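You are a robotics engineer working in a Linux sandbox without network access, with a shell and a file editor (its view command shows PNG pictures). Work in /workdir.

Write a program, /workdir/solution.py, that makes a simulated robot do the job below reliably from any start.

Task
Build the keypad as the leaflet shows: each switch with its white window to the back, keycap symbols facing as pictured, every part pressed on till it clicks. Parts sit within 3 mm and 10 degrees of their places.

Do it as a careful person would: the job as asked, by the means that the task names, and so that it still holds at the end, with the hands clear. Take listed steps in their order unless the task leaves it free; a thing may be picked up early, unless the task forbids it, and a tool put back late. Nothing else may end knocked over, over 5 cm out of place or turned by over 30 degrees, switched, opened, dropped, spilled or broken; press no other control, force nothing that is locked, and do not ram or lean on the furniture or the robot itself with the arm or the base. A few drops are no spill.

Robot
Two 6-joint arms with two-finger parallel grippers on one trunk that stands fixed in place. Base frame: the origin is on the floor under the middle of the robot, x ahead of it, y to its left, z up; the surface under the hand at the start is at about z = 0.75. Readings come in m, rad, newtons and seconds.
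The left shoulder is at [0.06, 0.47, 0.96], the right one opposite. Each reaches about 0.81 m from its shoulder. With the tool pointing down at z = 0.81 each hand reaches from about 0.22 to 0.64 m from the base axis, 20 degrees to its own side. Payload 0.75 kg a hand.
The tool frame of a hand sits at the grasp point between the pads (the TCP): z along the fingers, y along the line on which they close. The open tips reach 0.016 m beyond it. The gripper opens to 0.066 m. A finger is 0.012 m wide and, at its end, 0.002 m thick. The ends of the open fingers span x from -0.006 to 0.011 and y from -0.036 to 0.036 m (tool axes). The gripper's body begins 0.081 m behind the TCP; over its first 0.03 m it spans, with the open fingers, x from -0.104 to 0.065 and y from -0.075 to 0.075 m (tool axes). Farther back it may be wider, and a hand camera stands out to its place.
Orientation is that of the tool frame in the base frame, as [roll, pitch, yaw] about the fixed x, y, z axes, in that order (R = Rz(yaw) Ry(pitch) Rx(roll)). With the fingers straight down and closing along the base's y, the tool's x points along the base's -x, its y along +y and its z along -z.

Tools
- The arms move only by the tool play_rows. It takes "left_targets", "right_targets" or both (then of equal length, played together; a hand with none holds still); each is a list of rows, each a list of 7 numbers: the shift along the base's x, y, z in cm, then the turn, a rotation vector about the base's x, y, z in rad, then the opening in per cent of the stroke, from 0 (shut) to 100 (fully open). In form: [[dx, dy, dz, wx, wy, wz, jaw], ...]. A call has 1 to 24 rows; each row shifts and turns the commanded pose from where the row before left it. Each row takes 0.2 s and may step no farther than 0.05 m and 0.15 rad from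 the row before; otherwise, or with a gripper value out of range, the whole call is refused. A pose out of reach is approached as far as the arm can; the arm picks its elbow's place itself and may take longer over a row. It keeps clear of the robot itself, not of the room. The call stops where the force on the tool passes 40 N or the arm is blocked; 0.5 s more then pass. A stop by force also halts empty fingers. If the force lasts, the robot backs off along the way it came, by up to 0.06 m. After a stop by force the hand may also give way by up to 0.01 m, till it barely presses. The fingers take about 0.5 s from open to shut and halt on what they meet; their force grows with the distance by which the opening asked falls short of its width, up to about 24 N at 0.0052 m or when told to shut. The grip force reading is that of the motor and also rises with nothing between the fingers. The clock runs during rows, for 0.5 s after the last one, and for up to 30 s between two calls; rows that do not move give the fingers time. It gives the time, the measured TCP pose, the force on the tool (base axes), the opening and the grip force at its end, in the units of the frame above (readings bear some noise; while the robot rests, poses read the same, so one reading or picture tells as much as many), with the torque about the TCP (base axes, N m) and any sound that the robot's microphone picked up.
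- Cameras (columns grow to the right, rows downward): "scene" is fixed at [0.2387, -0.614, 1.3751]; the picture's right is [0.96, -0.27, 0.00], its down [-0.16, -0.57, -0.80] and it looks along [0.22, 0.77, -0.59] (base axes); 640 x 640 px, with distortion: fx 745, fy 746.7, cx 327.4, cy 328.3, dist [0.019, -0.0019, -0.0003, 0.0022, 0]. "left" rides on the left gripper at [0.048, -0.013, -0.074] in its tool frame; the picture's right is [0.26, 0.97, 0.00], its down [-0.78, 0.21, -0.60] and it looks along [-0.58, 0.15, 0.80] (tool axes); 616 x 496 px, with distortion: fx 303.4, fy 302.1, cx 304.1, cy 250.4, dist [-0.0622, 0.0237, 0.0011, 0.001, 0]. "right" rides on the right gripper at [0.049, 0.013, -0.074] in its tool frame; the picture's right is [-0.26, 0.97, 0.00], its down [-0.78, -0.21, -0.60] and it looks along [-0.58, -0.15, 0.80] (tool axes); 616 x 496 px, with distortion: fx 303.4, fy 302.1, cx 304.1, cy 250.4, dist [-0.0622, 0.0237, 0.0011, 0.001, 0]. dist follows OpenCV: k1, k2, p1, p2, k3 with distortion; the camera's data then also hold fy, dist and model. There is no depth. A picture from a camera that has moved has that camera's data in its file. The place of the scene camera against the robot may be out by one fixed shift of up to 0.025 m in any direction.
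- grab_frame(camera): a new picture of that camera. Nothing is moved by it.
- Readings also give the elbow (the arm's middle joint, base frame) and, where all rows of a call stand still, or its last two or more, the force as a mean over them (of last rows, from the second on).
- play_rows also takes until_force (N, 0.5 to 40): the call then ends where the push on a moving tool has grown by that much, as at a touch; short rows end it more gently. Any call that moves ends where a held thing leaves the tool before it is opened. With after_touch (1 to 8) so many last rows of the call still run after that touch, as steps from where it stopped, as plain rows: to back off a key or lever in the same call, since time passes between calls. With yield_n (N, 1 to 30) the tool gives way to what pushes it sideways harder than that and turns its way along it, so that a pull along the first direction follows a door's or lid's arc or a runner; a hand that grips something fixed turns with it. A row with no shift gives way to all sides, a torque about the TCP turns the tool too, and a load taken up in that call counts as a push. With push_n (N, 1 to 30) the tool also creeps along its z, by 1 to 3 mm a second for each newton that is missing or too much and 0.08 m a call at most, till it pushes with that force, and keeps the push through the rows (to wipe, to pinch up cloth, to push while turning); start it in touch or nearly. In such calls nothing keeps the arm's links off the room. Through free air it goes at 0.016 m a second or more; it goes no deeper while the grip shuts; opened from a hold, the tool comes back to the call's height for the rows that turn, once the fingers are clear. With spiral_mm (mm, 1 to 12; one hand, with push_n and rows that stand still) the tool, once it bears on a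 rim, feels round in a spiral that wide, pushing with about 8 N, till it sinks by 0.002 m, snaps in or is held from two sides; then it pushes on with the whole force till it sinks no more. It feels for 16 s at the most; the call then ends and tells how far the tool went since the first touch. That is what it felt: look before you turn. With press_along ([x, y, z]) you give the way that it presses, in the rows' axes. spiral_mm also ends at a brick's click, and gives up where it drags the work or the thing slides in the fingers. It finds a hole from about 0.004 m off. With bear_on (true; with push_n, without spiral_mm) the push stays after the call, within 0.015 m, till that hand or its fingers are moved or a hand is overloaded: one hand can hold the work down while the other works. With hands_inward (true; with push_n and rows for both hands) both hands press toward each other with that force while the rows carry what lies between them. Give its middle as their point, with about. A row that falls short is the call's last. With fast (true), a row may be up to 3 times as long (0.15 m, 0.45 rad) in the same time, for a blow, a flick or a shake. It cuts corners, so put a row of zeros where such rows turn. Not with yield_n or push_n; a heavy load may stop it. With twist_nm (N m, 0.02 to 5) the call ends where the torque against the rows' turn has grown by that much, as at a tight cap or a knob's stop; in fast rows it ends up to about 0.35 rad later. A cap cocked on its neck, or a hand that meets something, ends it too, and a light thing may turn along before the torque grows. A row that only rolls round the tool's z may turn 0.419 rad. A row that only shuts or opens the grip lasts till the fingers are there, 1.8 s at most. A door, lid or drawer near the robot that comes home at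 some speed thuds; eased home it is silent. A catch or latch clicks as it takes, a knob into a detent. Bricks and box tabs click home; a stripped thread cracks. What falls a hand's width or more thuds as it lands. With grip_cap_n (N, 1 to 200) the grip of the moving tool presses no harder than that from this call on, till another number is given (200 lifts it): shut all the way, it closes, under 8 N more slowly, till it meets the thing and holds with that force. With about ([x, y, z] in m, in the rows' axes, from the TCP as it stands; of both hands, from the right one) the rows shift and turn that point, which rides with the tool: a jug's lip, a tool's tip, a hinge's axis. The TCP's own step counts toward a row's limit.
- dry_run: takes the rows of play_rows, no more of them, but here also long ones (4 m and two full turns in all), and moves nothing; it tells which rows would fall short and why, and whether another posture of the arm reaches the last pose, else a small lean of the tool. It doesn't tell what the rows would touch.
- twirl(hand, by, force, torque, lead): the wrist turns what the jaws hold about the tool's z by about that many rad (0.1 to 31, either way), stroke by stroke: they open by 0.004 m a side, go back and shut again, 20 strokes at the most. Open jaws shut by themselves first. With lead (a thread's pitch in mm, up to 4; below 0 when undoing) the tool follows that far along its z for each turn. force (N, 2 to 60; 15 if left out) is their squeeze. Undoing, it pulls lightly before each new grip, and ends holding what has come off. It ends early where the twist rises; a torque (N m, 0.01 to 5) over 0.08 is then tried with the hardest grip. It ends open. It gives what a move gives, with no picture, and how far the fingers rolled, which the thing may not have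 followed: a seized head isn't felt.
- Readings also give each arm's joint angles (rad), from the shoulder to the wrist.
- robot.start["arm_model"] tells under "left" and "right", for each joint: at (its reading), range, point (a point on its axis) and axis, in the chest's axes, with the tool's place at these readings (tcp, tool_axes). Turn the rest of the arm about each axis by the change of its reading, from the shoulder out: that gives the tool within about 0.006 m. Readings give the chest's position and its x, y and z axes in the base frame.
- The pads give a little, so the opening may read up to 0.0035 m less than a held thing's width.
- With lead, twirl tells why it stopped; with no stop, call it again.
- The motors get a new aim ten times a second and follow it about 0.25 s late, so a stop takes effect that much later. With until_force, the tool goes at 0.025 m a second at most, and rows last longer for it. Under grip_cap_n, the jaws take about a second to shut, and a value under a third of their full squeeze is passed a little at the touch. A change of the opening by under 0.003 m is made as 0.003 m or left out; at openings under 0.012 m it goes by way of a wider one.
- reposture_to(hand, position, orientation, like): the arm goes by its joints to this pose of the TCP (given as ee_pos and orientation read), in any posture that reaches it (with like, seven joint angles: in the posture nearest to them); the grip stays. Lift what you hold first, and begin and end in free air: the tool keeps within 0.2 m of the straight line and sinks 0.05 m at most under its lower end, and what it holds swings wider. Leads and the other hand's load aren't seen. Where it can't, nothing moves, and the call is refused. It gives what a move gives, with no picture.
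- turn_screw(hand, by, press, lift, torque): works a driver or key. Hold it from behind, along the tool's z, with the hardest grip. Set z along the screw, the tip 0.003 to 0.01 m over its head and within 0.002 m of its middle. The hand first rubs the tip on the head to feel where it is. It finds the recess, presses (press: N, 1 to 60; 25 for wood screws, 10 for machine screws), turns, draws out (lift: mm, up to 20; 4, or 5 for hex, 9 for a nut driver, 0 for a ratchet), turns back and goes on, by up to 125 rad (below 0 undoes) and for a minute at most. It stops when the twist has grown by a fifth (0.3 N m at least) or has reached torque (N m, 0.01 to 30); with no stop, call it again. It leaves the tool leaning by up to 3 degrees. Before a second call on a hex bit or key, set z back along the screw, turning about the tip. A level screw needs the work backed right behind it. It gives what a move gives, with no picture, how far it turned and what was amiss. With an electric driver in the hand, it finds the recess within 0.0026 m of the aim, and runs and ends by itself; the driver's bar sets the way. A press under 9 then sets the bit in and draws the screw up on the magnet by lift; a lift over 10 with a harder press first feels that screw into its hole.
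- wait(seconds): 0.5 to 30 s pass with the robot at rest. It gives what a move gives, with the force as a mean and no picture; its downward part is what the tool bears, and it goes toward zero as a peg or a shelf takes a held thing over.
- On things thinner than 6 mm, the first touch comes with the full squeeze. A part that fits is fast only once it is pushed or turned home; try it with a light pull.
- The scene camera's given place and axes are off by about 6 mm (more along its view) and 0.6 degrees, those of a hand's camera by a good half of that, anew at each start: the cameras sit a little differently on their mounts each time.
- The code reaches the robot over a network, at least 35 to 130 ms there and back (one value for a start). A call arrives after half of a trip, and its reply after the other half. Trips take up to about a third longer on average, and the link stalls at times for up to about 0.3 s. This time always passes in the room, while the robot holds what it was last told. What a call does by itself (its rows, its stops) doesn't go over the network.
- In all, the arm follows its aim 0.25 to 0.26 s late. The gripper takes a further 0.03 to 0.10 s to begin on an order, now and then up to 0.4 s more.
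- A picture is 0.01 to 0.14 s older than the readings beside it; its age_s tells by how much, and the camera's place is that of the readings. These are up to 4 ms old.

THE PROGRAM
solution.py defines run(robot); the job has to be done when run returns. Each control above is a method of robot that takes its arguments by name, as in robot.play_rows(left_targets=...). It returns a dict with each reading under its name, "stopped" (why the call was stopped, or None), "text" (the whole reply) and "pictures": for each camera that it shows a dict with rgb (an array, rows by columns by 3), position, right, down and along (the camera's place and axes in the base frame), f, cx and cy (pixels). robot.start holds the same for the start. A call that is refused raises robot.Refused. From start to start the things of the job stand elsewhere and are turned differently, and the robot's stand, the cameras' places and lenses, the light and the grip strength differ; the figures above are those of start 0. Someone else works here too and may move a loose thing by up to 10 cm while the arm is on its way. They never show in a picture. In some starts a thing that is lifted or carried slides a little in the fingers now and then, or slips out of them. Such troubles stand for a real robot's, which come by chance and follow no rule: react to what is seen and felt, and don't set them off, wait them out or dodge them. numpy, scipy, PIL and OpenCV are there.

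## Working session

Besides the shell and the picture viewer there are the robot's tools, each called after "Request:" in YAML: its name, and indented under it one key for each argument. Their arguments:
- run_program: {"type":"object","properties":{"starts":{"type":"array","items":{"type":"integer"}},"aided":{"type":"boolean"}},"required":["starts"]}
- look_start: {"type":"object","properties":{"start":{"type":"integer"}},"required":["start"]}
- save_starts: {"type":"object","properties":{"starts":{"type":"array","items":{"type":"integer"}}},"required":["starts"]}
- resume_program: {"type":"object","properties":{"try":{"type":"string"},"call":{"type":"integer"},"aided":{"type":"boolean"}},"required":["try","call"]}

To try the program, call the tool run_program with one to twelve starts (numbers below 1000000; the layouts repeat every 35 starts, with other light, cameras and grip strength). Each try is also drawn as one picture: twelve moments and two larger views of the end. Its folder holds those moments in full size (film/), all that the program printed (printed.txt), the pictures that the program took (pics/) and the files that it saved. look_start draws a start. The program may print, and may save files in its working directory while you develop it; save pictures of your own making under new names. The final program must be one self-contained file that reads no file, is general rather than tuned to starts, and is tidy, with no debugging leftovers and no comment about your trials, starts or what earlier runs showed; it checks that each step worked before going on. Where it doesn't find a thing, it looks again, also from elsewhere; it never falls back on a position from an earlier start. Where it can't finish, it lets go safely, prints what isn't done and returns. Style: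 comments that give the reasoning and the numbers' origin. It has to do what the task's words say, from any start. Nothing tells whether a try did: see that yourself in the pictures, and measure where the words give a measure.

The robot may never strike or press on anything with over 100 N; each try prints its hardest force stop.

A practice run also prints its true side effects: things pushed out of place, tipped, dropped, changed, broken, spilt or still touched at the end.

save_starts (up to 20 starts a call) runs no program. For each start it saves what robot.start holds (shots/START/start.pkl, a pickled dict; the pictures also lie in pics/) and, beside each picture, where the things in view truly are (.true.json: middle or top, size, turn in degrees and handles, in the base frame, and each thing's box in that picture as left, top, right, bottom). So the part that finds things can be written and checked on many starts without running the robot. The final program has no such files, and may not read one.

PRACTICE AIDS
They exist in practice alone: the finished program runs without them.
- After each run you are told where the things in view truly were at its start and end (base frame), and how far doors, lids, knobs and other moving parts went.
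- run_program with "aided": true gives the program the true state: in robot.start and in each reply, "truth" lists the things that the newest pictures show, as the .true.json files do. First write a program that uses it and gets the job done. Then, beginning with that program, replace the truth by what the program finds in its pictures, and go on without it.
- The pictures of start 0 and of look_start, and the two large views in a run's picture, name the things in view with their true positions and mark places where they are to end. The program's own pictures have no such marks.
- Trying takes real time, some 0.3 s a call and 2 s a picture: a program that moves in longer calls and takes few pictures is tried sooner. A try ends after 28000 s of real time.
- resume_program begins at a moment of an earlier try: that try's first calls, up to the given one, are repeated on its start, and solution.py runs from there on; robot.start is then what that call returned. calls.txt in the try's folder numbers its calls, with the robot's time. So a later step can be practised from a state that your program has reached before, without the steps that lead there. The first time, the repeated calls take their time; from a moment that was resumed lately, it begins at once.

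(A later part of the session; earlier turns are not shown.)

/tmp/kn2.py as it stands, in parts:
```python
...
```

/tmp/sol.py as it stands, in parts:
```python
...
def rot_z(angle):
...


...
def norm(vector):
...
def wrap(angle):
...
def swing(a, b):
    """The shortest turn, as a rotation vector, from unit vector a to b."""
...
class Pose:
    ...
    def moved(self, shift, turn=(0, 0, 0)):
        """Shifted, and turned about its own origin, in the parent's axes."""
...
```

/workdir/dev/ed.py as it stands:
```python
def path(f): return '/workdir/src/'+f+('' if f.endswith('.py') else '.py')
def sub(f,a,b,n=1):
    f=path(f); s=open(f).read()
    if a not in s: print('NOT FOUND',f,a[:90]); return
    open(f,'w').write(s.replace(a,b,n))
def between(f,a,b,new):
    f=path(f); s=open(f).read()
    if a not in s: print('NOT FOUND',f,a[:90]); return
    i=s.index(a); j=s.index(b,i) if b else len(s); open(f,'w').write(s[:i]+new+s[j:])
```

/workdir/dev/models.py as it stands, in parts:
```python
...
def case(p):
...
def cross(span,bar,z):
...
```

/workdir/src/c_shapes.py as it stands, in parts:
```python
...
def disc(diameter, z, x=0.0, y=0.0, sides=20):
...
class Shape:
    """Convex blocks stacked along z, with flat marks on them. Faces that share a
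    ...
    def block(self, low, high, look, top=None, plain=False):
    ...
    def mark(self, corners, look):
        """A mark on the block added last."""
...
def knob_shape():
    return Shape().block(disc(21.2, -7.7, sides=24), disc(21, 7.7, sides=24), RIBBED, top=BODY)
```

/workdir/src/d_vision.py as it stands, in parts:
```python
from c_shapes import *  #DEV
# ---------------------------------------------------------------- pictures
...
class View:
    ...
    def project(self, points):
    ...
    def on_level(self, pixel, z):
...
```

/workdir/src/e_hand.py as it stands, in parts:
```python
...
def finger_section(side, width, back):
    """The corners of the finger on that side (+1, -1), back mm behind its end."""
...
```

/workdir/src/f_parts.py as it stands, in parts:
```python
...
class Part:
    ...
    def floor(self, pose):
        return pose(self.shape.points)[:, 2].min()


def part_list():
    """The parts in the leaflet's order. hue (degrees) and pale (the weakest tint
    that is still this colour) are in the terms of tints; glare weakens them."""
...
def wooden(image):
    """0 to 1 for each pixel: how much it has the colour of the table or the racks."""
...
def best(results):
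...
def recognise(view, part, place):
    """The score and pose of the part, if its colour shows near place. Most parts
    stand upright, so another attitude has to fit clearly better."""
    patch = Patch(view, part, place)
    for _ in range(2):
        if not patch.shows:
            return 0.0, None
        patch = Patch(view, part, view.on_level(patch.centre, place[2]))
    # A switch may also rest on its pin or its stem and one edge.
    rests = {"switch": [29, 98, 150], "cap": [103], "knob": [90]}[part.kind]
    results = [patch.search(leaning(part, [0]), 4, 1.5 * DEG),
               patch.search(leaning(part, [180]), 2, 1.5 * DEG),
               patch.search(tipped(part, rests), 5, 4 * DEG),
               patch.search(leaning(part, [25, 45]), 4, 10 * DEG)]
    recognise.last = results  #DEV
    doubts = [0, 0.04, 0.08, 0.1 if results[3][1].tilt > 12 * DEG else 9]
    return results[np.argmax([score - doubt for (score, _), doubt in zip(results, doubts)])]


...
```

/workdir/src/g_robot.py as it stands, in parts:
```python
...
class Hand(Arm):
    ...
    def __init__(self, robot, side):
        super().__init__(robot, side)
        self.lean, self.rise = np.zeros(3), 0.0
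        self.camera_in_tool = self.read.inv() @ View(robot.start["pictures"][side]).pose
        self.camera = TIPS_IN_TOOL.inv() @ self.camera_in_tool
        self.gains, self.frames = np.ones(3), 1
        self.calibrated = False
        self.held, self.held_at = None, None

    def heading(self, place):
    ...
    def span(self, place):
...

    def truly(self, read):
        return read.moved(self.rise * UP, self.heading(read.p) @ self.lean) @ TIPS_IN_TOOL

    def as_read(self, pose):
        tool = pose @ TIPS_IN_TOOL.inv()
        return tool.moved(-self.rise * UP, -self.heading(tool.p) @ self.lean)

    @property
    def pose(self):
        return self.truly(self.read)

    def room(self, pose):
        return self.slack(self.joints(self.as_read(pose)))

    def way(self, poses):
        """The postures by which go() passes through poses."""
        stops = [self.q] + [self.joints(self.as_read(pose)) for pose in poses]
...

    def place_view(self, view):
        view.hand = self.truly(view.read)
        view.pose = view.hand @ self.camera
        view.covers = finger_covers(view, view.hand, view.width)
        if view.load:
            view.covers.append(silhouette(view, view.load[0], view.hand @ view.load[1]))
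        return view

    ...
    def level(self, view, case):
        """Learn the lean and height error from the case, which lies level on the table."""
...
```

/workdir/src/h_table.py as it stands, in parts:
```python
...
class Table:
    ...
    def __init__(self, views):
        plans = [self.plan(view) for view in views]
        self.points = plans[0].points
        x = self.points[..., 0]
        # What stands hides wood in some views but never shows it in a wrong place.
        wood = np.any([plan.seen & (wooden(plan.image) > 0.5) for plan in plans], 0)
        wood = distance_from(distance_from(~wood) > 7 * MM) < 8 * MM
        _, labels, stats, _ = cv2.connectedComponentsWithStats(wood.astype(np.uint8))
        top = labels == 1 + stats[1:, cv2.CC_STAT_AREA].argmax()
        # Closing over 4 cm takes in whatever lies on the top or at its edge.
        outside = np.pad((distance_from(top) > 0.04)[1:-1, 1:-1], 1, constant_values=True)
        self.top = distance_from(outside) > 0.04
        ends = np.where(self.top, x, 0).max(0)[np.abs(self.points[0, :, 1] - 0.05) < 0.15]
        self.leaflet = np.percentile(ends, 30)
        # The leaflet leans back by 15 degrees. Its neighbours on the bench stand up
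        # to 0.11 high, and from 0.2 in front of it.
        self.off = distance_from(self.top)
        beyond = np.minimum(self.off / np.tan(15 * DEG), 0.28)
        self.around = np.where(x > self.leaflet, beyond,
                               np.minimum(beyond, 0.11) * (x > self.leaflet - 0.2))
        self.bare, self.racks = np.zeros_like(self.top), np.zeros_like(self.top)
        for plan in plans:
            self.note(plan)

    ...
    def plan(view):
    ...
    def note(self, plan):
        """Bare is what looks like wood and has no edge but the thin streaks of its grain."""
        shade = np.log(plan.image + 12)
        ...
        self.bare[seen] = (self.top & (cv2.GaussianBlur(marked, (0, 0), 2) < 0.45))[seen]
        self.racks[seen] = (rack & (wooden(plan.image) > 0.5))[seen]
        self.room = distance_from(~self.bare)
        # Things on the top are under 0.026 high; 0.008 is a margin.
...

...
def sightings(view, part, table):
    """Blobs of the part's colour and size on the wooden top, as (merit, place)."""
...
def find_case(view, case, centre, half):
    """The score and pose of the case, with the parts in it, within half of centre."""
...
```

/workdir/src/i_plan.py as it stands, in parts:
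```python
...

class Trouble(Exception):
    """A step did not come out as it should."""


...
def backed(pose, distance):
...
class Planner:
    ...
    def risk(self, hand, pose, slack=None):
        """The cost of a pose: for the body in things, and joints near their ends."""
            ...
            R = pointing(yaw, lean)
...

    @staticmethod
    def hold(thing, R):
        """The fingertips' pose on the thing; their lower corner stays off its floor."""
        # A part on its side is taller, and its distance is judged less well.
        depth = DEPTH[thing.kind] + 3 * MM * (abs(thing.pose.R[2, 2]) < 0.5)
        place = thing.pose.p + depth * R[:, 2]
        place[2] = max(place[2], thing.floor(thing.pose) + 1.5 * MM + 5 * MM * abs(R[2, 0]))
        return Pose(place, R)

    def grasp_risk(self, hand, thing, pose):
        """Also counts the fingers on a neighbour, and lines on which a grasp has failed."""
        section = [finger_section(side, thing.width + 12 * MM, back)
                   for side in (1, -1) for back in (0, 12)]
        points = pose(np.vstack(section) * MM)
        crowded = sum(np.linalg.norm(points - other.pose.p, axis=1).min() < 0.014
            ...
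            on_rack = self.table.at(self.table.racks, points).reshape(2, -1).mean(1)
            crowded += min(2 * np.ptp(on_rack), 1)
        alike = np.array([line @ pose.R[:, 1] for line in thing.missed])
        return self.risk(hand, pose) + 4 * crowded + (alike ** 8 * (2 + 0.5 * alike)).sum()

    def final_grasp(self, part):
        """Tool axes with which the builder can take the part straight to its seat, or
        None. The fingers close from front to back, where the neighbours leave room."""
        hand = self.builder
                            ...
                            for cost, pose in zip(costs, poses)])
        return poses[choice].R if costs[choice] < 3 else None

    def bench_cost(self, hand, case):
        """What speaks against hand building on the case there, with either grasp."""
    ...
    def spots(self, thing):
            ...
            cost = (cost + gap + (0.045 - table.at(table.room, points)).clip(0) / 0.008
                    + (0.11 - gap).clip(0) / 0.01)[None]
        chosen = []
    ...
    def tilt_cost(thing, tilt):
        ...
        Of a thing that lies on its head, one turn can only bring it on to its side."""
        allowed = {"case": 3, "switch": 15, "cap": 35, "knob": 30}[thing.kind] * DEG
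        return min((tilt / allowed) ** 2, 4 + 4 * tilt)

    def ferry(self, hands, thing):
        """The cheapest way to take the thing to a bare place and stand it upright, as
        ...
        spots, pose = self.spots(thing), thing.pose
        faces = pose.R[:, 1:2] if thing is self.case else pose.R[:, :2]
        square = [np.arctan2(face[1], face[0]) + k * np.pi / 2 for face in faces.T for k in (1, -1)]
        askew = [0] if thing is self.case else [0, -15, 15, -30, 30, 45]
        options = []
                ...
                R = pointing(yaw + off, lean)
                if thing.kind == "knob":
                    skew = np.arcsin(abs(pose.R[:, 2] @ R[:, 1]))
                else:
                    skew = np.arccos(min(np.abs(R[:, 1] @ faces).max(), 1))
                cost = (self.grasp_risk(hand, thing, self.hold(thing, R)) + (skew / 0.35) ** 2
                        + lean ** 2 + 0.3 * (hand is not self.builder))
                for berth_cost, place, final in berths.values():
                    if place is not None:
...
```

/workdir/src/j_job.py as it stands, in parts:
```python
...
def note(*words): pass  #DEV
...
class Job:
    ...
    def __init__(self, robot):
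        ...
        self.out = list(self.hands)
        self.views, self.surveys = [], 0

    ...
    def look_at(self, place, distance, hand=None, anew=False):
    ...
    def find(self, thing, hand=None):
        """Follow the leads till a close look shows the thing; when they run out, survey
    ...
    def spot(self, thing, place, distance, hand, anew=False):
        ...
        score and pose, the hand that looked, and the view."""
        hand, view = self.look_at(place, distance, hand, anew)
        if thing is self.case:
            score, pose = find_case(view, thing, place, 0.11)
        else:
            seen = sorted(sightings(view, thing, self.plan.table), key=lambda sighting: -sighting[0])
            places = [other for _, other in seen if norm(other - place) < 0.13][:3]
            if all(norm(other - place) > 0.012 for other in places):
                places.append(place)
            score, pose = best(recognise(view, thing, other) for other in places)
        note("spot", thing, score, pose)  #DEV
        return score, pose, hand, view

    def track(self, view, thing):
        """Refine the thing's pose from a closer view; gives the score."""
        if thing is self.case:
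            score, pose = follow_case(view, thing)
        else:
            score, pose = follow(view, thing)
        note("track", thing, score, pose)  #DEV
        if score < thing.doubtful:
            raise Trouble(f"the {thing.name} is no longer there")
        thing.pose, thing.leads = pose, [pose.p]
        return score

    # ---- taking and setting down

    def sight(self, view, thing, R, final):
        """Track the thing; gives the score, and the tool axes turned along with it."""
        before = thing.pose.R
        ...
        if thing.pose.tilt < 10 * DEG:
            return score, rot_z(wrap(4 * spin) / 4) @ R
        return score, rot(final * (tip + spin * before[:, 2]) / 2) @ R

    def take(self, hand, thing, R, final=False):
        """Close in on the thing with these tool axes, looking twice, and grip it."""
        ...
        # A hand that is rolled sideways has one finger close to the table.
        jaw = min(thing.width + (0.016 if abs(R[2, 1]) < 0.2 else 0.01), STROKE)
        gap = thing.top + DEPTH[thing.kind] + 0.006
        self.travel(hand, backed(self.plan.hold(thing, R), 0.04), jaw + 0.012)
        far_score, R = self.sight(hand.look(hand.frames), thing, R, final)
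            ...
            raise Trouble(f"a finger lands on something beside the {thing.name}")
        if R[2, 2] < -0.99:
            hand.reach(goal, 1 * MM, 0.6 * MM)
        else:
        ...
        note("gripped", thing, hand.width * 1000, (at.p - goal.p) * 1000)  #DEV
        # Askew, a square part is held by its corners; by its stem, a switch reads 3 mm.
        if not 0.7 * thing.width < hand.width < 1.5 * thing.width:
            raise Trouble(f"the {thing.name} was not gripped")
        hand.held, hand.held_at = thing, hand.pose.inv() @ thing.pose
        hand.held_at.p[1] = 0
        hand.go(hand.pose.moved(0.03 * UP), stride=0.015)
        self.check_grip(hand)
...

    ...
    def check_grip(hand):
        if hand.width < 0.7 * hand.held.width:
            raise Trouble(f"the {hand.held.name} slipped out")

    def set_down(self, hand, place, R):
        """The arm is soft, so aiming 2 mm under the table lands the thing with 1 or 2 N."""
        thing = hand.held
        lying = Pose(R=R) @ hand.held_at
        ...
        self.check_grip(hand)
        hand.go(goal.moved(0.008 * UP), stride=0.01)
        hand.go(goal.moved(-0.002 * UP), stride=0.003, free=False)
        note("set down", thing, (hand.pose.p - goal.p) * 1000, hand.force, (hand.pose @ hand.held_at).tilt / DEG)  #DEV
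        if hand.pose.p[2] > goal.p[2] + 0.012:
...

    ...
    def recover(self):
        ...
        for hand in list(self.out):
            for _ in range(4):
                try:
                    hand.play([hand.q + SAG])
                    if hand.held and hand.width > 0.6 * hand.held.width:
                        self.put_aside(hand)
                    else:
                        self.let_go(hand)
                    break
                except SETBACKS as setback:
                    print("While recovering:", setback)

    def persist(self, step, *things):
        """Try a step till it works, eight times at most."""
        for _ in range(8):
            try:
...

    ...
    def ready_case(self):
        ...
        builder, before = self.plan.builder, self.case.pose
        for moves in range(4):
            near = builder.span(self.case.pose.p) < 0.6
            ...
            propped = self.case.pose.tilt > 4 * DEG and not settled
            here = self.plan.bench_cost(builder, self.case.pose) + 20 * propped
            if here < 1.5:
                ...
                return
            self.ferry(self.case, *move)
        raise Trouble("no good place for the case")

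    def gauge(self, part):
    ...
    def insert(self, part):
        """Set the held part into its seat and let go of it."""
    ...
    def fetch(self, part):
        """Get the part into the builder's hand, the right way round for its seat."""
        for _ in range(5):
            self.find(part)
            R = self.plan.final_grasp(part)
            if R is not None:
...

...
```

```bash
cd /workdir && python - <<'E'
import sys; sys.path.insert(0,'dev')
from ed import *
# hand: pivot and touch
between('g_robot','    def truly(self, read):','    @property\n    def pose','''    def height_error(self, lean, axis):
        """Most of the lean is in the wrist, so it lifts or lowers a slanting tool as if
        about a point 0.14 behind it (fitted to the heights at which things were seen)."""
        return (self.rise + 0.14 * np.cross(lean, axis)[2]) * UP

    def truly(self, read):
        lean = self.heading(read.p) @ self.lean
        return read.moved(self.height_error(lean, read.R[:, 2]), lean) @ TIPS_IN_TOOL

    def as_read(self, pose):
        tool = pose @ TIPS_IN_TOOL.inv()
        lean = self.heading(tool.p) @ self.lean
        return tool.moved(-self.height_error(lean, rot(-lean) @ tool.R[:, 2]), -lean)

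''')
sub('g_robot','    def place_view(self, view):','''    def touch(self, pose, way, depths):
        """Go to each of these depths (mm) beyond pose till the tool stays behind. The arm
        is so soft that it then bears with some 10 N, too little to tell from friction."""
        for depth in depths:
            goal = pose.moved(depth * MM * way)
            self.go(goal, stride=0.003, free=False)
            if self.pose.p[2] - goal.p[2] > 2.5 * MM:
                return

    def place_view(self, view):''')
# parts
sub('f_parts','"switch": [29, 98, 150]','"switch": [29, 80, 100, 150]')
sub('f_parts','results[3][1].tilt > 12 * DEG','results[3][1].tilt > 20 * DEG')
sub('f_parts','''        return pose(self.shape.points)[:, 2].min()
''','''        return pose(self.shape.points)[:, 2].min()

    def across(self, line):
        return np.ptp(self.pose(self.shape.points) @ line)
''')
sub('c_shapes','''    return Shape().block(disc(21.2, -7.7, sides=24), disc(21, 7.7, sides=24), RIBBED, top=BODY)''','''    shape = Shape().block(disc(21.2, -7.7, sides=24), disc(21, 7.7, sides=24), RIBBED, top=BODY)
    return shape.mark(disc(6, -7.7, sides=10)[::-1], RIBBED)''')
# table
sub('h_table','self.bare, self.racks = np.zeros_like(self.top), np.zeros_like(self.top)','self.bare, self.yellow = np.zeros_like(self.top), np.zeros_like(self.top)')
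sub('h_table','''        self.racks[seen] = (rack & (wooden(plan.image) > 0.5))[seen]
''','''        self.yellow[seen] = (rack & (wooden(plan.image) > 0.5))[seen]
        # The blur round the yellow cap has that hue too, but is far smaller than a rack.
        _, labels, stats, _ = cv2.connectedComponentsWithStats(self.yellow.astype(np.uint8))
        self.racks = self.yellow & (stats[:, cv2.CC_STAT_AREA] > 0.04 ** 2 / CELL ** 2)[labels]
''')
# plan
sub('i_plan','''            crowded += min(2 * np.ptp(on_rack), 1)
''','''            crowded += 3.5 * min(2 * np.ptp(on_rack), 1)
''')
sub('i_plan','''        return self.risk(hand, pose) + 4 * crowded + (alike ** 8 * (2 + 0.5 * alike)).sum()''','''        return (max(self.risk(hand, pose), self.risk(hand, backed(pose, STANDOFF)))
                + 4 * crowded + (alike ** 8 * (2 + 0.5 * alike)).sum())''')
sub('i_plan','''

class Trouble''','''# A grasp begins with a look from this far back.
STANDOFF = 0.04


class Trouble''')
sub('i_plan','''    def final_grasp(self, part):
        """Tool axes with which the builder can take the part straight to its seat, or
        None. The''','''    def final_grasp(self, part, limit):
        """Tool axes with which the builder can take the part straight to its seat, or None
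        if that costs over limit. The''')
sub('i_plan','costs[choice] < 3 else','costs[choice] < limit else')
sub('i_plan','''                    + (0.11 - gap).clip(0) / 0.01)[None]''','''                    + (0.11 - gap).clip(0) / 0.01 + (0.3 - points[:, 0]).clip(0) / 0.02)[None]''')
sub('i_plan','"case": 3, "switch"','"case": 15, "switch"')
sub('i_plan','''        faces = pose.R[:, 1:2] if thing is self.case else pose.R[:, :2]
''','''        # A part on its side can also be held end to end, though not stood up that way.
        lying = thing is not self.case and abs(pose.R[2, 2]) < 0.5
        faces = pose.R[:, 1:2] if thing is self.case else pose.R[:, :2 + lying]
''')
between('i_plan','                if thing.kind == "knob":\n                    skew','                cost = (self.grasp_risk','''                skew = np.arccos(min(np.abs(R[:, 1] @ faces).max(), 1))
                if thing.kind == "knob":
                    skew = min(skew, np.arcsin(min(abs(pose.R[:, 2] @ R[:, 1]), 1)))
''')
sub('i_plan','''        square = [np.arctan2(face[1], face[0]) + k * np.pi / 2 for face in faces.T for k in (1, -1)]
''','''        if thing.kind == "knob" and lying:
            faces = np.c_[np.cross(UP, pose.R[:, 2]), pose.R[:, 2]]
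        square = [np.arctan2(face[1], face[0]) + k * np.pi / 2
                  for face in faces.T for k in (1, -1) if abs(face[2]) < 0.8]
''')
# job
between('j_job','        hand, view = self.look_at(place, distance, hand, anew)\n        if thing is self.case:','    # ---- taking and','''        hand, view = self.look_at(place, distance, hand, anew)
        score, pose = self.search(view, thing, place, 0.12)
        note("spot", thing, score, pose)  #DEV
        return score, pose, hand, view

    def search(self, view, thing, place, radius):
        if thing is self.case:
            return find_case(view, thing, place, radius)
        seen = sorted(sightings(view, thing, self.plan.table), key=lambda sighting: -sighting[0])
        places = [other for _, other in seen if norm(other - place) < radius][:3]
        if all(norm(other - place) > 0.012 for other in places):
            places.append(place)
        return best(recognise(view, thing, other) for other in places)

    def track(self, view, thing):
        """Refine the thing's pose from a closer view; gives the score."""
        score, pose = (follow_case if thing is self.case else follow)(view, thing)
        if score < thing.doubtful:
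            # From another posture of the arm, a thing may seem 3 cm away.
            note("lost", thing, score)  #DEV
            score, pose = self.search(view, thing, thing.pose.p, 0.04)
        note("track", thing, score, pose)  #DEV
        if score < thing.doubtful or norm(pose.p - thing.pose.p) > 0.05:
            raise Trouble(f"the {thing.name} is no longer there")
        thing.pose, thing.leads = pose, [pose.p]
        return score

''')
sub('j_job','''            return score, rot_z(wrap(4 * spin) / 4) @ R
''','''            return score, rot_z(wrap(4 * spin) / 4) @ rot(final * swing(R[:, 2], -UP)) @ R
''')
sub('j_job','''        jaw = min(thing.width + (0.016 if abs(R[2, 1]) < 0.2 else 0.01), STROKE)
''','''        width = max(thing.width, thing.across(R[:, 1]) - 2 * MM)
        jaw = min(width + (0.016 if abs(R[2, 1]) < 0.2 else 0.01), STROKE)
''')
sub('j_job','backed(self.plan.hold(thing, R), 0.04), jaw','backed(self.plan.hold(thing, R), STANDOFF), jaw')
sub('j_job','''        if R[2, 2] < -0.99:
            hand.reach''','''        if final:
            self.sound_floor(hand, thing, view)
            goal = self.plan.hold(thing, R)
            hand.go(backed(goal, 3 * MM), stride=0.003)
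        if R[2, 2] < -0.99:
            hand.reach''')
sub('j_job','''    def take(self, hand, thing, R, final=False):''','''    @staticmethod
    def sound_floor(hand, part, view):
        """Feel with the open fingers for what the part stands on, and move the part along
        the line of sight to that height. A greater difference is the edge of a rack."""
        ends = np.vstack([finger_section(side, hand.width, 0) for side in (1, -1)]) * MM
        start, floor = hand.pose, part.floor(part.pose)
        way = start.R[:, 2]
        hand.touch(start.moved(way * (floor - start(ends)[:, 2].min()) / way[2]), way, (0, 4, 8))
        error = hand.pose(ends)[:, 2].min() - floor
        note("floor", error * 1000, hand.force)  #DEV
        if abs(error) < 5 * MM:
            part.pose.p = view.on_level(view.project(part.pose.p), part.pose.p[2] + error)

    def take(self, hand, thing, R, final=False):''')
between('j_job','        # Askew, a square part','        hand.held, hand.held_at = thing','''        # Askew, a square part is held by its corners; by its stem, a switch reads 3 mm.
        least = 0.7 * thing.width if final or thing is self.case else 7 * MM
        if not least < hand.width < 1.5 * thing.width:
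            raise Trouble(f"the {thing.name} was not gripped")
        hand.held_width = hand.width
''')
sub('j_job','hand.width < 0.7 * hand.held.width','not hand.holds()')
sub('j_job','if hand.held and hand.width > 0.6 * hand.held.width:','if hand.holds():')
sub('g_robot','self.held, self.held_at = None, None','self.held, self.held_at, self.held_width = None, None, 0.0')
sub('g_robot','    def room(self, pose):','''    def holds(self):
        return self.held is not None and self.width > 0.65 * self.held_width

    def room(self, pose):''')
sub('j_job','''        """The arm is soft, so aiming 2 mm under the table lands the thing with 1 or 2 N."""
''','')
sub('j_job','''        hand.go(goal.moved(0.008 * UP), stride=0.01)
        hand.go(goal.moved(-0.002 * UP), stride=0.003, free=False)
''','''        hand.go(goal.moved(0.01 * UP), stride=0.01)
        hand.touch(goal, -UP, (-2, 2, 6, 10))
''')
sub('j_job','''eight times at most."""
        for _ in range(8):''','''a dozen times at most."""
        for _ in range(12):''')
sub('j_job','self.views, self.surveys = [], 0','self.views, self.surveys, self.case_moves = [], 0, 0')
between('j_job','        for moves in range(4):','            here = self.plan.bench_cost(builder','''        for _ in range(4):
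            near = builder.span(self.case.pose.p) < 0.6
            hand, view = self.find(self.case, builder if near else None)
            # A tilt that shows on two bare places in turn is the hand's own.
            if self.case.pose.tilt < 6 * DEG * min(self.case_moves, 2):
                self.case.pose, self.case_moves = hand.level(view, self.case.pose), 0
                note("level", hand.side, hand.lean / DEG, hand.rise * 1000)  #DEV
            # Where it has already been built on, it lies flat.
            settled = self.case.fitted and norm((self.case.pose.p - before.p)[:2]) < 0.015
            propped = self.case.pose.tilt > 6 * DEG and not settled
''')
sub('j_job','''            self.ferry(self.case, *move)
''','''            self.ferry(self.case, *move)
            self.case_moves += 1
''')
sub('j_job','''        for _ in range(5):
            self.find(part)
            R = self.plan.final_grasp(part)''','''        for attempt in range(5):
            self.find(part)
            R = self.plan.final_grasp(part, 3 + 2 * attempt)''')
E
python dev/smoke.py 027_start47 2>&1 | tail -5; python /tmp/kn2.py
```

```text
Traceback (most recent call last):
  File "/workdir/dev/smoke.py", line 18, in <module>
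    m=pl.ferry(j.hands,p); print(p.name,round(m[0],1),m[1].side,yl(m[2]),m[3]*1000,yl(m[4]),p is j.case or pl.final_grasp(p) is not None,[leads(V,p,pl.table,[])[0]*1000] if p is not j.case else '')
                                                                                                           ~~~~~~~~~~~~~~^^^
TypeError: Planner.final_grasp() missing 1 required positional argument: 'limit'
033_start38 137 spot T 24 90 [1.05, 1.09, 1.17, 1.21]
033_start38 144 track T 22 90 [1.01, 0.97, 1.01, 1.11]
033_start38 150 spot T 48 90 [0.89, 0.94, 1.19, 1.25]
bad 3 of 45 score up [1.24, 1.35, 1.53] lying [1.11, 1.21, 1.39]
```

```bash
cd /workdir && sed -i 's/pl.final_grasp(p)/pl.final_grasp(p,3)/' dev/smoke.py && python dev/smoke.py 027_start47 2>&1 | tail -9; python -m pyflakes src/*.py 2>/dev/null | grep -v "may be undefined\|import \*" | head; cat solution.py
```

```text
case 0.9 left y-54/l-0 [300.  80. 750.] y-75/l-0 True 
blue switch 0.1 left y-82/l-0 [310.  50. 750.] y-60/l-0 True [array([472.7, 326.1, 762. ])]
green cap 8.5 left y-180/l-35 [350. 210. 750.] y60/l50 False [array([491.2, 148.1, 762. ])]
knob 0.2 left y120/l-15 [310.  50. 750.] y-60/l-15 False [array([570.9, 147.4, 762. ])]
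ok 3.2s
import sys; sys.path.insert(0,'/workdir/dev'); from watch import run
```

Request:
run_program:
  starts: [43,62,38,44,53]
  aided: true

```text
start 43: the program ran to its end; ended at 927 s after 627 calls; force stops 0; side effects: none; picture: runs/034_start43/film.png
truly, at the start (base frame, m): keypad case middle [0.482, 0.019, 0.767], turned -56.0 degrees; blue key switch middle [0.46, -0.089, 0.759], turned 22.0 degrees; orange key switch middle [0.336, 0.247, 0.759], turned -166.0 degrees; purple key switch middle [0.47, 0.257, 0.758], turned -15.0 degrees; yellow keycap middle [0.508, -0.159, 0.764], turned 62.0 degrees; green keycap middle [0.372, -0.092, 0.755], turned -93.0 degrees; red keycap middle [0.497, -0.246, 0.755], turned -167.0 degrees; volume knob middle [0.548, -0.085, 0.758], turned 118.0 degrees; keycap rack middle [0.449, -0.17, 0.755], turned -90.0 degrees; switch rack middle [0.482, 0.196, 0.755], turned -95.0 degrees; preamp valve middle [0.527, -0.353, 0.789], turned -90.0 degrees; preamp valve middle [0.527, -0.405, 0.789], turned -90.0 degrees; power valve middle [0.599, -0.353, 0.8], turned -90.0 degrees; valve rack middle [0.527, -0.405, 0.76], turned -90.0 degrees; rectifier valve middle [0.599, -0.405, 0.804], turned -90.0 degrees; preamp valve middle [0.527, -0.457, 0.789], turned -90.0 degrees
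truly, at the end (base frame, m): keypad case middle [0.326, -0.066, 0.767], turned 125.0 degrees; blue key switch middle [0.348, -0.097, 0.773], turned 124.0 degrees; orange key switch middle [0.337, -0.081, 0.773], turned 125.0 degrees; purple key switch middle [0.326, -0.066, 0.773], turned 125.0 degrees; yellow keycap middle [0.348, -0.097, 0.784], turned 124.0 degrees; green keycap middle [0.337, -0.081, 0.784], turned 125.0 degrees; red keycap middle [0.326, -0.066, 0.784], turned 125.0 degrees; volume knob middle [0.306, -0.036, 0.782], turned -12.0 degrees; pilot lamp lens middle [0.457, -0.457, 0.778], turned -90.0 degrees; fuse cap middle [0.457, -0.405, 0.78], turned -90.0 degrees; preamp valve middle [0.527, -0.457, 0.789], turned -90.0 degrees; fuse middle [0.457, -0.353, 0.77], turned -90.0 degrees; pedalboard middle [0.52, 0.62, 0.797], turned -90.0 degrees; preamp valve middle [0.527, -0.405, 0.789], turned -90.0 degrees; preamp valve middle [0.527, -0.353, 0.789], turned -90.0 degrees; valve rack middle [0.527, -0.405, 0.76], turned -90.0 degrees
Setback: stopped in row 3 (right hand): the held thing left the tool; the commanded pose is now the measured one
Setback: the knob has turned in the fingers
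Setback: the knob has turned in the fingers
Setback: the knob has turned in the fingers
Setback: the knob has turned in the fingers
The keypad is built.

start 62: the program ran to its end; ended at 696 s after 435 calls; force stops 0; side effects: none; picture: runs/034_start62/film.png
truly, at the start (base frame, m): keypad case middle [0.507, -0.224, 0.767], turned 9.0 degrees; blue key switch middle [0.365, -0.038, 0.759], turned 13.0 degrees; orange key switch middle [0.322, 0.144, 0.759], turned 85.0 degrees; purple key switch middle [0.471, 0.112, 0.759], turned -34.0 degrees; yellow keycap middle [0.639, -0.122, 0.755], turned 158.0 degrees; green keycap middle [0.449, 0.049, 0.755], turned 48.0 degrees; red keycap middle [0.412, 0.102, 0.755], turned 38.0 degrees; volume knob middle [0.447, -0.028, 0.758], turned -44.0 degrees; fuse middle [0.457, -0.303, 0.77], turned -90.0 degrees; fuse cap middle [0.457, -0.355, 0.78], turned -90.0 degrees; preamp valve middle [0.527, -0.303, 0.789], turned -90.0 degrees; keycap rack middle [0.449, -0.12, 0.755], turned -90.0 degrees; preamp valve middle [0.527, -0.355, 0.789], turned -90.0 degrees; pilot lamp lens middle [0.457, -0.407, 0.778], turned -90.0 degrees; power valve middle [0.599, -0.303, 0.8], turned -90.0 degrees; preamp valve middle [0.527, -0.407, 0.789], turned -90.0 degrees
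truly, at the end (base frame, m): keypad case middle [0.502, -0.226, 0.767], turned 8.0 degrees; blue key switch middle [0.465, -0.231, 0.773], turned 8.0 degrees; orange key switch middle [0.484, -0.229, 0.773], turned 8.0 degrees; purple key switch middle [0.502, -0.226, 0.773], turned 8.0 degrees; yellow keycap middle [0.465, -0.231, 0.784], turned 8.0 degrees; green keycap middle [0.484, -0.229, 0.784], turned 8.0 degrees; red keycap middle [0.502, -0.226, 0.784], turned 8.0 degrees; volume knob middle [0.538, -0.221, 0.782], turned 152.0 degrees; yellow power lead middle [0.283, 0.497, 0.752]; red patch lead middle [0.385, 0.497, 0.754]; pilot lamp lens middle [0.457, -0.407, 0.778], turned -90.0 degrees; fuse cap middle [0.457, -0.355, 0.78], turned -90.0 degrees; preamp valve middle [0.527, -0.407, 0.789], turned -90.0 degrees; amplifier chassis middle [0.517, -0.64, 0.815], turned -90.0 degrees; preamp valve middle [0.527, -0.355, 0.789], turned -90.0 degrees; fuse middle [0.457, -0.303, 0.77], turned -90.0 degrees
Setback: the orange switch is no longer there
Setback: the fingers do not get to the red cap
The keypad is built.

start 38: the program ran to its end; ended at 664 s after 471 calls; force stops 0; side effects: none; picture: runs/034_start38/film.png
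truly, at the start (base frame, m): keypad case middle [0.43, 0.06, 0.767], turned 125.0 degrees; blue key switch middle [0.274, 0.317, 0.759], turned -54.0 degrees; orange key switch middle [0.296, 0.163, 0.759], turned 126.0 degrees; purple key switch middle [0.509, 0.263, 0.759], turned -46.0 degrees; yellow keycap middle [0.469, -0.146, 0.755], turned 144.0 degrees; green keycap middle [0.512, 0.111, 0.755], turned 172.0 degrees; red keycap middle [0.305, 0.043, 0.755], turned 108.0 degrees; volume knob middle [0.408, 0.156, 0.758], turned 39.0 degrees; switch rack middle [0.399, 0.25, 0.755], turned -90.0 degrees; keycap rack middle [0.399, -0.07, 0.755], turned -90.0 degrees; fuse middle [0.407, -0.253, 0.77], turned -90.0 degrees; leaflet middle [0.653, 0.122, 0.883], turned -86.0 degrees; fuse cap middle [0.407, -0.305, 0.78], turned -90.0 degrees; preamp valve middle [0.477, -0.253, 0.789], turned -90.0 degrees; preamp valve middle [0.477, -0.305, 0.789], turned -90.0 degrees; pilot lamp lens middle [0.407, -0.357, 0.778], turned -90.0 degrees
truly, at the end (base frame, m): keypad case middle [0.293, 0.11, 0.767], turned -142.0 degrees; yellow keycap middle [0.323, 0.133, 0.784], turned -142.0 degrees; green keycap middle [0.308, 0.122, 0.784], turned -142.0 degrees; red keycap middle [0.293, 0.11, 0.784], turned -142.0 degrees; volume knob middle [0.264, 0.088, 0.782], turned -37.0 degrees; pilot lamp lens middle [0.407, -0.357, 0.778], turned -90.0 degrees; amplifier chassis middle [0.467, -0.59, 0.815], turned -90.0 degrees; preamp valve middle [0.477, -0.357, 0.789], turned -90.0 degrees; fuse cap middle [0.407, -0.305, 0.78], turned -90.0 degrees; pedalboard middle [0.47, 0.72, 0.797], turned -90.0 degrees; preamp valve middle [0.477, -0.305, 0.789], turned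 -90.0 degrees; power valve middle [0.549, -0.357, 0.8], turned -90.0 degrees; switch rack middle [0.399, 0.25, 0.755], turned -90.0 degrees; fuse middle [0.407, -0.253, 0.77], turned -90.0 degrees; valve rack middle [0.477, -0.305, 0.76], turned -90.0 degrees; preamp valve middle [0.477, -0.253, 0.789], turned -90.0 degrees
Setback: the blue switch does not go in
Setback: the knob has turned in the fingers
The keypad is built.

start 44: the program ran to its end; ended at 670 s after 438 calls; force stops 1, the hardest at 40 N; side effects: none; picture: runs/034_start44/film.png
truly, at the start (base frame, m): keypad case middle [0.509, 0.14, 0.767], turned -90.0 degrees; blue key switch middle [0.589, 0.007, 0.759], turned 91.0 degrees; orange key switch middle [0.578, 0.194, 0.759], turned -173.0 degrees; purple key switch middle [0.616, 0.058, 0.759], turned -38.0 degrees; yellow keycap middle [0.389, 0.106, 0.755], turned 157.0 degrees; green keycap middle [0.609, 0.114, 0.755], turned 125.0 degrees; red keycap middle [0.386, -0.068, 0.76], turned 48.0 degrees; volume knob middle [0.604, -0.073, 0.758], turned 93.0 degrees; amplifier chassis middle [0.567, -0.54, 0.815], turned -90.0 degrees; switch rack middle [0.499, 0.3, 0.755], turned -90.0 degrees; fittings rack middle [0.577, -0.825, 0.758], turned -90.0 degrees; keycap rack middle [0.451, -0.006, 0.755], turned -83.0 degrees; pilot lamp lens middle [0.507, -0.307, 0.778], turned -90.0 degrees
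truly, at the end (base frame, m): keypad case middle [0.343, 0.199, 0.767], turned -156.0 degrees; blue key switch middle [0.378, 0.214, 0.773], turned -155.0 degrees; orange key switch middle [0.36, 0.206, 0.773], turned -156.0 degrees; purple key switch middle [0.343, 0.199, 0.773], turned -155.0 degrees; yellow keycap middle [0.378, 0.214, 0.784], turned -155.0 degrees; green keycap middle [0.36, 0.206, 0.784], turned -155.0 degrees; red keycap middle [0.343, 0.199, 0.784], turned -156.0 degrees; volume knob middle [0.31, 0.184, 0.782], turned -138.0 degrees; yellow power lead middle [0.333, 0.597, 0.752]; red patch lead middle [0.435, 0.597, 0.754]; amplifier chassis middle [0.567, -0.54, 0.815], turned -90.0 degrees; pilot lamp lens middle [0.507, -0.307, 0.778], turned -90.0 degrees; switch rack middle [0.499, 0.3, 0.755], turned -90.0 degrees; fuse cap middle [0.507, -0.255, 0.78], turned -90.0 degrees; preamp valve middle [0.577, -0.307, 0.789], turned -90.0 degrees; preamp valve middle [0.577, -0.255, 0.789], turned -90.0 degrees
Setback: the blue switch is no longer there
Setback: stopped in row 1 (left hand): the force on the tool passed its limit at 40 N (the readings are from after the stop); the commanded pose is now the measured one
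Setback: the knob is no longer there
The keypad is built.

start 53: the program ran to its end; ended at 730 s after 584 calls; force stops 0; side effects: none; picture: runs/034_start53/film.png
truly, at the start (base frame, m): keypad case middle [0.464, 0.01, 0.767], turned 15.0 degrees; blue key switch middle [0.562, 0.053, 0.759], turned 12.0 degrees; orange key switch middle [0.303, 0.097, 0.759], turned -133.0 degrees; purple key switch middle [0.347, 0.178, 0.759], turned 79.0 degrees; yellow keycap middle [0.371, -0.154, 0.755], turned -58.0 degrees; green keycap middle [0.621, -0.17, 0.755], turned 31.0 degrees; red keycap middle [0.391, 0.086, 0.755], turned 26.0 degrees; volume knob middle [0.395, 0.131, 0.762], turned -162.0 degrees; keycap rack middle [0.499, -0.17, 0.755], turned -90.0 degrees; switch rack middle [0.473, 0.142, 0.755], turned -90.0 degrees; fuse middle [0.507, -0.353, 0.77], turned -90.0 degrees; preamp valve middle [0.577, -0.353, 0.789], turned -90.0 degrees; fuse cap middle [0.507, -0.405, 0.78], turned -90.0 degrees; preamp valve middle [0.577, -0.405, 0.789], turned -90.0 degrees; yellow power lead middle [0.333, 0.447, 0.752]; pilot lamp lens middle [0.507, -0.457, 0.778], turned -90.0 degrees
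truly, at the end (base frame, m): keypad case middle [0.465, 0.277, 0.767], turned -161.0 degrees; purple key switch middle [0.465, 0.277, 0.773], turned -162.0 degrees; yellow keycap middle [0.501, 0.29, 0.784], turned -161.0 degrees; green keycap middle [0.483, 0.284, 0.784], turned -161.0 degrees; red keycap middle [0.465, 0.277, 0.784], turned -160.0 degrees; volume knob middle [0.431, 0.266, 0.782], turned -27.0 degrees; yellow power lead middle [0.333, 0.447, 0.752]; jack plug middle [0.405, 0.539, 0.757], turned 0.0 degrees; red patch lead middle [0.435, 0.447, 0.754]; pilot lamp lens middle [0.507, -0.457, 0.778], turned -90.0 degrees; fuse cap middle [0.507, -0.405, 0.78], turned -90.0 degrees; fuse middle [0.507, -0.353, 0.77], turned -90.0 degrees; pedalboard middle [0.57, 0.62, 0.797], turned -90.0 degrees; preamp valve middle [0.577, -0.457, 0.789], turned -90.0 degrees; preamp valve middle [0.577, -0.405, 0.789], turned -90.0 degrees; preamp valve middle [0.577, -0.353, 0.789], turned -90.0 degrees
Setback: a finger lands on something beside the red cap
Setback: the knob has turned in the fingers
The keypad is built.
```

```bash
cd /workdir && for r in runs/034*; do echo $r $(grep " floor " $r/out.txt | awk '{print $4}' | tr '\n' ' '); echo "   first in-hand z:" $(grep -A3 " floor " $r/out.txt | grep -m99 "in hand" | sed -E 's/.*in hand ([a-z]+) [a-z ]*[0-9.]+ \[ *([-0-9.]+) +([-0-9.]+) +([-0-9.]+).*/\4/' | tr '\n' ' '); done; awk '/gripped knob/{p=1} p' runs/034_start43/out.txt | grep -v "track \|spot " | sed -E 's/ +/ /g; s/\[ /[/g; s/^[0-9]+s //; s/ F \[.*//' | cut -c1-105 | head -42
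```

```text
runs/034_start38 0.0 -0.12 -0.64 0.28 -0.16 -0.09 0.32 2.11 -1.17
   first in-hand z: -1.2 -2.3 -2.2 -0.8 -0.5 -1.6 -1.2 0.6 -0.2
runs/034_start43 -0.1 0.27 0.98 1.17 -0.04 0.3 1.2 2.07 1.42 1.56 0.84 1.31
   first in-hand z: -1.3 -1. -1.3 -2.9 -2.5 -1.2 -0.8 -0.9 -2.9 -1.3 -1.5 -0.9
runs/034_start44 0.56 0.96 0.26 -0.65 -0.31 0.6 1.87
   first in-hand z: -1.1 -0.3 -2.2 -1.1 -1.9 -1.4 -2.
runs/034_start53 0.01 -0.43 -0.19 -0.38 1.0 0.73 -0.44 0.93
   first in-hand z: -1.3 -0.6 -2.1 -1. -1.9 -0.8 -1.7 -1.6
runs/034_start62 1.06 0.48 0.51 -0.35 0.51 0.48 1.74
   first in-hand z: -1.8 -1. -1.2 -1.1 -0.6 -1.2 -1.6
v95 gripped knob 21.2 [-1. -0.5 -0.1]
v95 set down knob [0.3 -1.1 1.2] [0.4 -2.3 4.6] 0.8
v98 floor 2.07 [-0.5 -0.3 16.3]
v98 gripped knob 21.2 [0.1 0.4 0.3]
v99 in hand knob 1.08 [1.5 0. -0.9] [0.4 -1.5]
v99 gauge [1.2 4.9 63.7] [1.2 2.1 -1.4] TRUE [0.7 5.7 63. ] y30 T1
v100 in hand knob 0.75 [1.7 -0.1 -1.3] [0.1 -2. ]
v100 gauge [1.4 -2.2 29.6] [-0.1 0.8 0.5] TRUE [1.6 -2.8 29. ] y32 T3
v100 landed [1.1 -1.7 0.9] [-3.9 -6.9 9.6]
v100 landed [1.2 -0.3 -3.7] [0.4 -2.1 1.8]
v101 in hand knob 0.71 [1.5 0.1 -1.2] [0.2 -1.3]
v101 gauge [0. -0.4 16.6] [-0.5 -0.1 0.1] TRUE [0.1 -0.4 16. ] y31 T4
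v101 press 14 [-0.1 -0.4 14.2] [272.2 -154.2 779.9] []
v101 press 18 [1.6 -0.2 13.9] [272.3 -154.7 776.2] []
v101 press 22 [3.4 2.8 16.9] [272.2 -155.1 773.3] []
v101 press 26 [2.2 1.6 20.9] [272.2 -155.1 773.2] []
v102 in hand knob 0.51 [2.7 0.3 -0.8] [0.8 -1.5]
v102 SETBACK the knob has turned in the fingers
v103 set down knob [0.4 1.6 -6.1] [-3.7 -4.1 13.1] 1.38
v108 floor 1.42 [-1.4 -1.2 21.3]
v108 gripped knob 21.2 [-0.1 -0.8 0.4]
v109 in hand knob 0.82 [-1.1 0.1 -2.9] [0.2 -0.6]
v109 gauge [1.3 1.5 58. ] [0.1 0.2 -0.2] TRUE [0.4 1.2 57. ] y27 T2
v110 in hand knob 0.75 [-1.4 0. -2.5] [0.2 -1.6]
v110 gauge [-1.6 1.8 27.8] [0.5 1.3 0.2] TRUE [-2.5 2. 28. ] y27 T2
v110 landed [0.5 -0.2 -3. ] [-1. -1.8 2.4]
v111 in hand knob 0.78 [-1.6 0. -2.2] [0.2 -2.2]
v111 gauge [0.1 -0.1 17.6] [-0.8 1.1 0.4] TRUE [-0.1 -0.7 18. ] y27 T3
v111 press 14 [0. -1.3 14.1] [270.3 -159.7 780.1] []
v111 press 18 [0.7 -0.1 13.5] [270.4 -160.4 776.6] []
v111 press 22 [0.6 -1. 14.8] [270.4 -161. 773.4] []
v111 press 26 [-0.4 -0.5 18.7] [270.3 -161. 773.3] []
v111 press 30 [-0.6 -1.8 25.4] [270.3 -161. 773.2] []
v112 in hand knob 0.47 [-0.1 0.3 -1.8] [0.6 -2.5]
v112 SETBACK the knob has turned in the fingers
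v113 set down knob [-0.6 0.7 -5.4] [-5.9 -5.9 8.6] 2.33
v114 ferry case 2.3 right y-76/l-0 -> [330. -50. 750.] y120/l-0
v116 gripped case 54.0 [-0. 0.2 0.6]
v116 set down case [-0.5 -1.6 -0.4] [-4.3 -8.6 10.4] 0.99
v117 level right [2.5 0.8 0. ] 0.59
v120 floor 1.56 [-5.6 -6.6 8.6]
v120 gripped knob 21.2 [0.2 -0.2 0.3]
```

```bash
cd /workdir && f(){ sed -E 's/ +/ /g; s/\[ /[/g; s/^[0-9]+s //; s/ F \[.*//' | cut -c1-115; }; for r in 53 38; do grep -B8 "SETBACK the knob" runs/034_start$r/out.txt | grep -v "track case" | f; echo; done; echo 38 blue; grep -B45 -m1 "SETBACK" runs/034_start38/out.txt | grep -v "track case" | grep -A30 gripped | f | head -24; echo 44; grep -B3 "SETBACK" runs/034_start44/out.txt | f; echo 62;  grep -B3 "SETBACK" runs/034_start62/out.txt | f; echo 53; grep -B4 -m1 "SETBACK" runs/034_start53/out.txt | f
```

```text
v105 in hand knob 1.0 [-0.2 0.1 -2.1] [-0. -2.3]
v105 gauge [0.5 -0.1 17.8] [0.4 1.6 0.4] TRUE [0.8 -0.4 17. ] y132 T1
v105 press 14 [-2.2 1.5 15.6] [435.5 266.9 778.6] []
v105 press 18 [3.5 -1.3 16.9] [435.1 266.8 775.6] []
v105 press 22 [-1.1 2.7 19.6] [434.4 266.8 772.6] []
v105 press 26 [0.6 0.2 23.7] [434.4 266.9 772.6] []
v106 in hand knob 0.48 [-0.7 -0.1 -2.1] [0.2 -1. ]
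v106 SETBACK the knob has turned in the fingers

v104 in hand knob 0.85 [-0.7 0.1 -0.1] [-0.2 0.3]
v104 gauge [0.2 0.4 19.5] [0. -0.9 -0.2] TRUE [-0.4 0.1 20. ] y93 T2
v104 press 14 [-2.1 1.9 11.6] [266.8 86.3 781.6] []
v104 press 18 [0.6 -1.9 14. ] [266.8 86.7 777.3] []
v104 press 22 [-0.7 -0.3 15.8] [266.8 87.4 773.5] []
v104 press 26 [1.4 -3.1 21.1] [267. 87.4 773.5] []
v105 in hand knob 0.44 [-0.5 0.1 -0.2] [0. 0.1]
v105 SETBACK the knob has turned in the fingers

38 blue
44
v16 ferry blue switch 3.4 left y-55/l50 -> [320. 90. 750.] y-150/l50
v17 lost blue switch 0.0
v17 track blue switch 0.0 none
v17 SETBACK the blue switch is no longer there
--
v47 track purple switch 1.7 [629.2 69.7 755.8] y-34 T1 ERR [13.2 11.7 -3.2] y4 T0
v47 gripped purple switch 14.5 [-0.6 0.3 -1.2]
v47 set down purple switch [2.1 -1.1 11.2] [-3. 8.1 15.6] 2.19
v47 SETBACK stopped in row 1 (left hand): the force on the tool passed its limit at 40 N (the readings are from aft
--
v94 spot knob 1.68 [384.4 109. 755.3] y-2 T1 ERR [-7.6 14. -2.7] y-159 T0
v95 lost knob 0.0
v95 track knob 0.0 none
v95 SETBACK the knob is no longer there
62
v22 ferry orange switch 0.4 right y-98/l-27 -> [320. -120. 750.] y60/l-27
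v23 lost orange switch -1.9
v23 track orange switch -1.11 [318.6 149.2 759.9] y-8 T97 ERR [-3.4 5.2 0.9] y-93 T0
v23 SETBACK the orange switch is no longer there
--
v75 ferry red cap 1.5 right y-146/l-35 -> [340. -170. 750.] y60/l-27
v76 track red cap 1.9 [403.7 115.1 750.3] y37 T2 ERR [-8.3 13.1 -4.7] y-1 T0
v77 track red cap 1.89 [403.7 113.5 749.6] y37 T2 ERR [-8.3 11.5 -5.4] y-1 T0
v77 SETBACK the fingers do not get to the red cap
53
v78 spot red cap 1.79 [396.8 90.3 753.2] y22 T1 ERR [5.8 4.3 -1.8] y-4 T0
v78 ferry red cap 0.6 left y112/l-15 -> [330. 190. 750.] y-60/l-15
v79 track red cap 1.91 [391.4 89.6 750.3] y21 T1 ERR [0.4 3.6 -4.7] y-5 T0
v80 track red cap 1.89 [391.1 89.3 750.6] y21 T1 ERR [0.1 3.3 -4.4] y-5 T0
v80 SETBACK a finger lands on something beside the red cap
```

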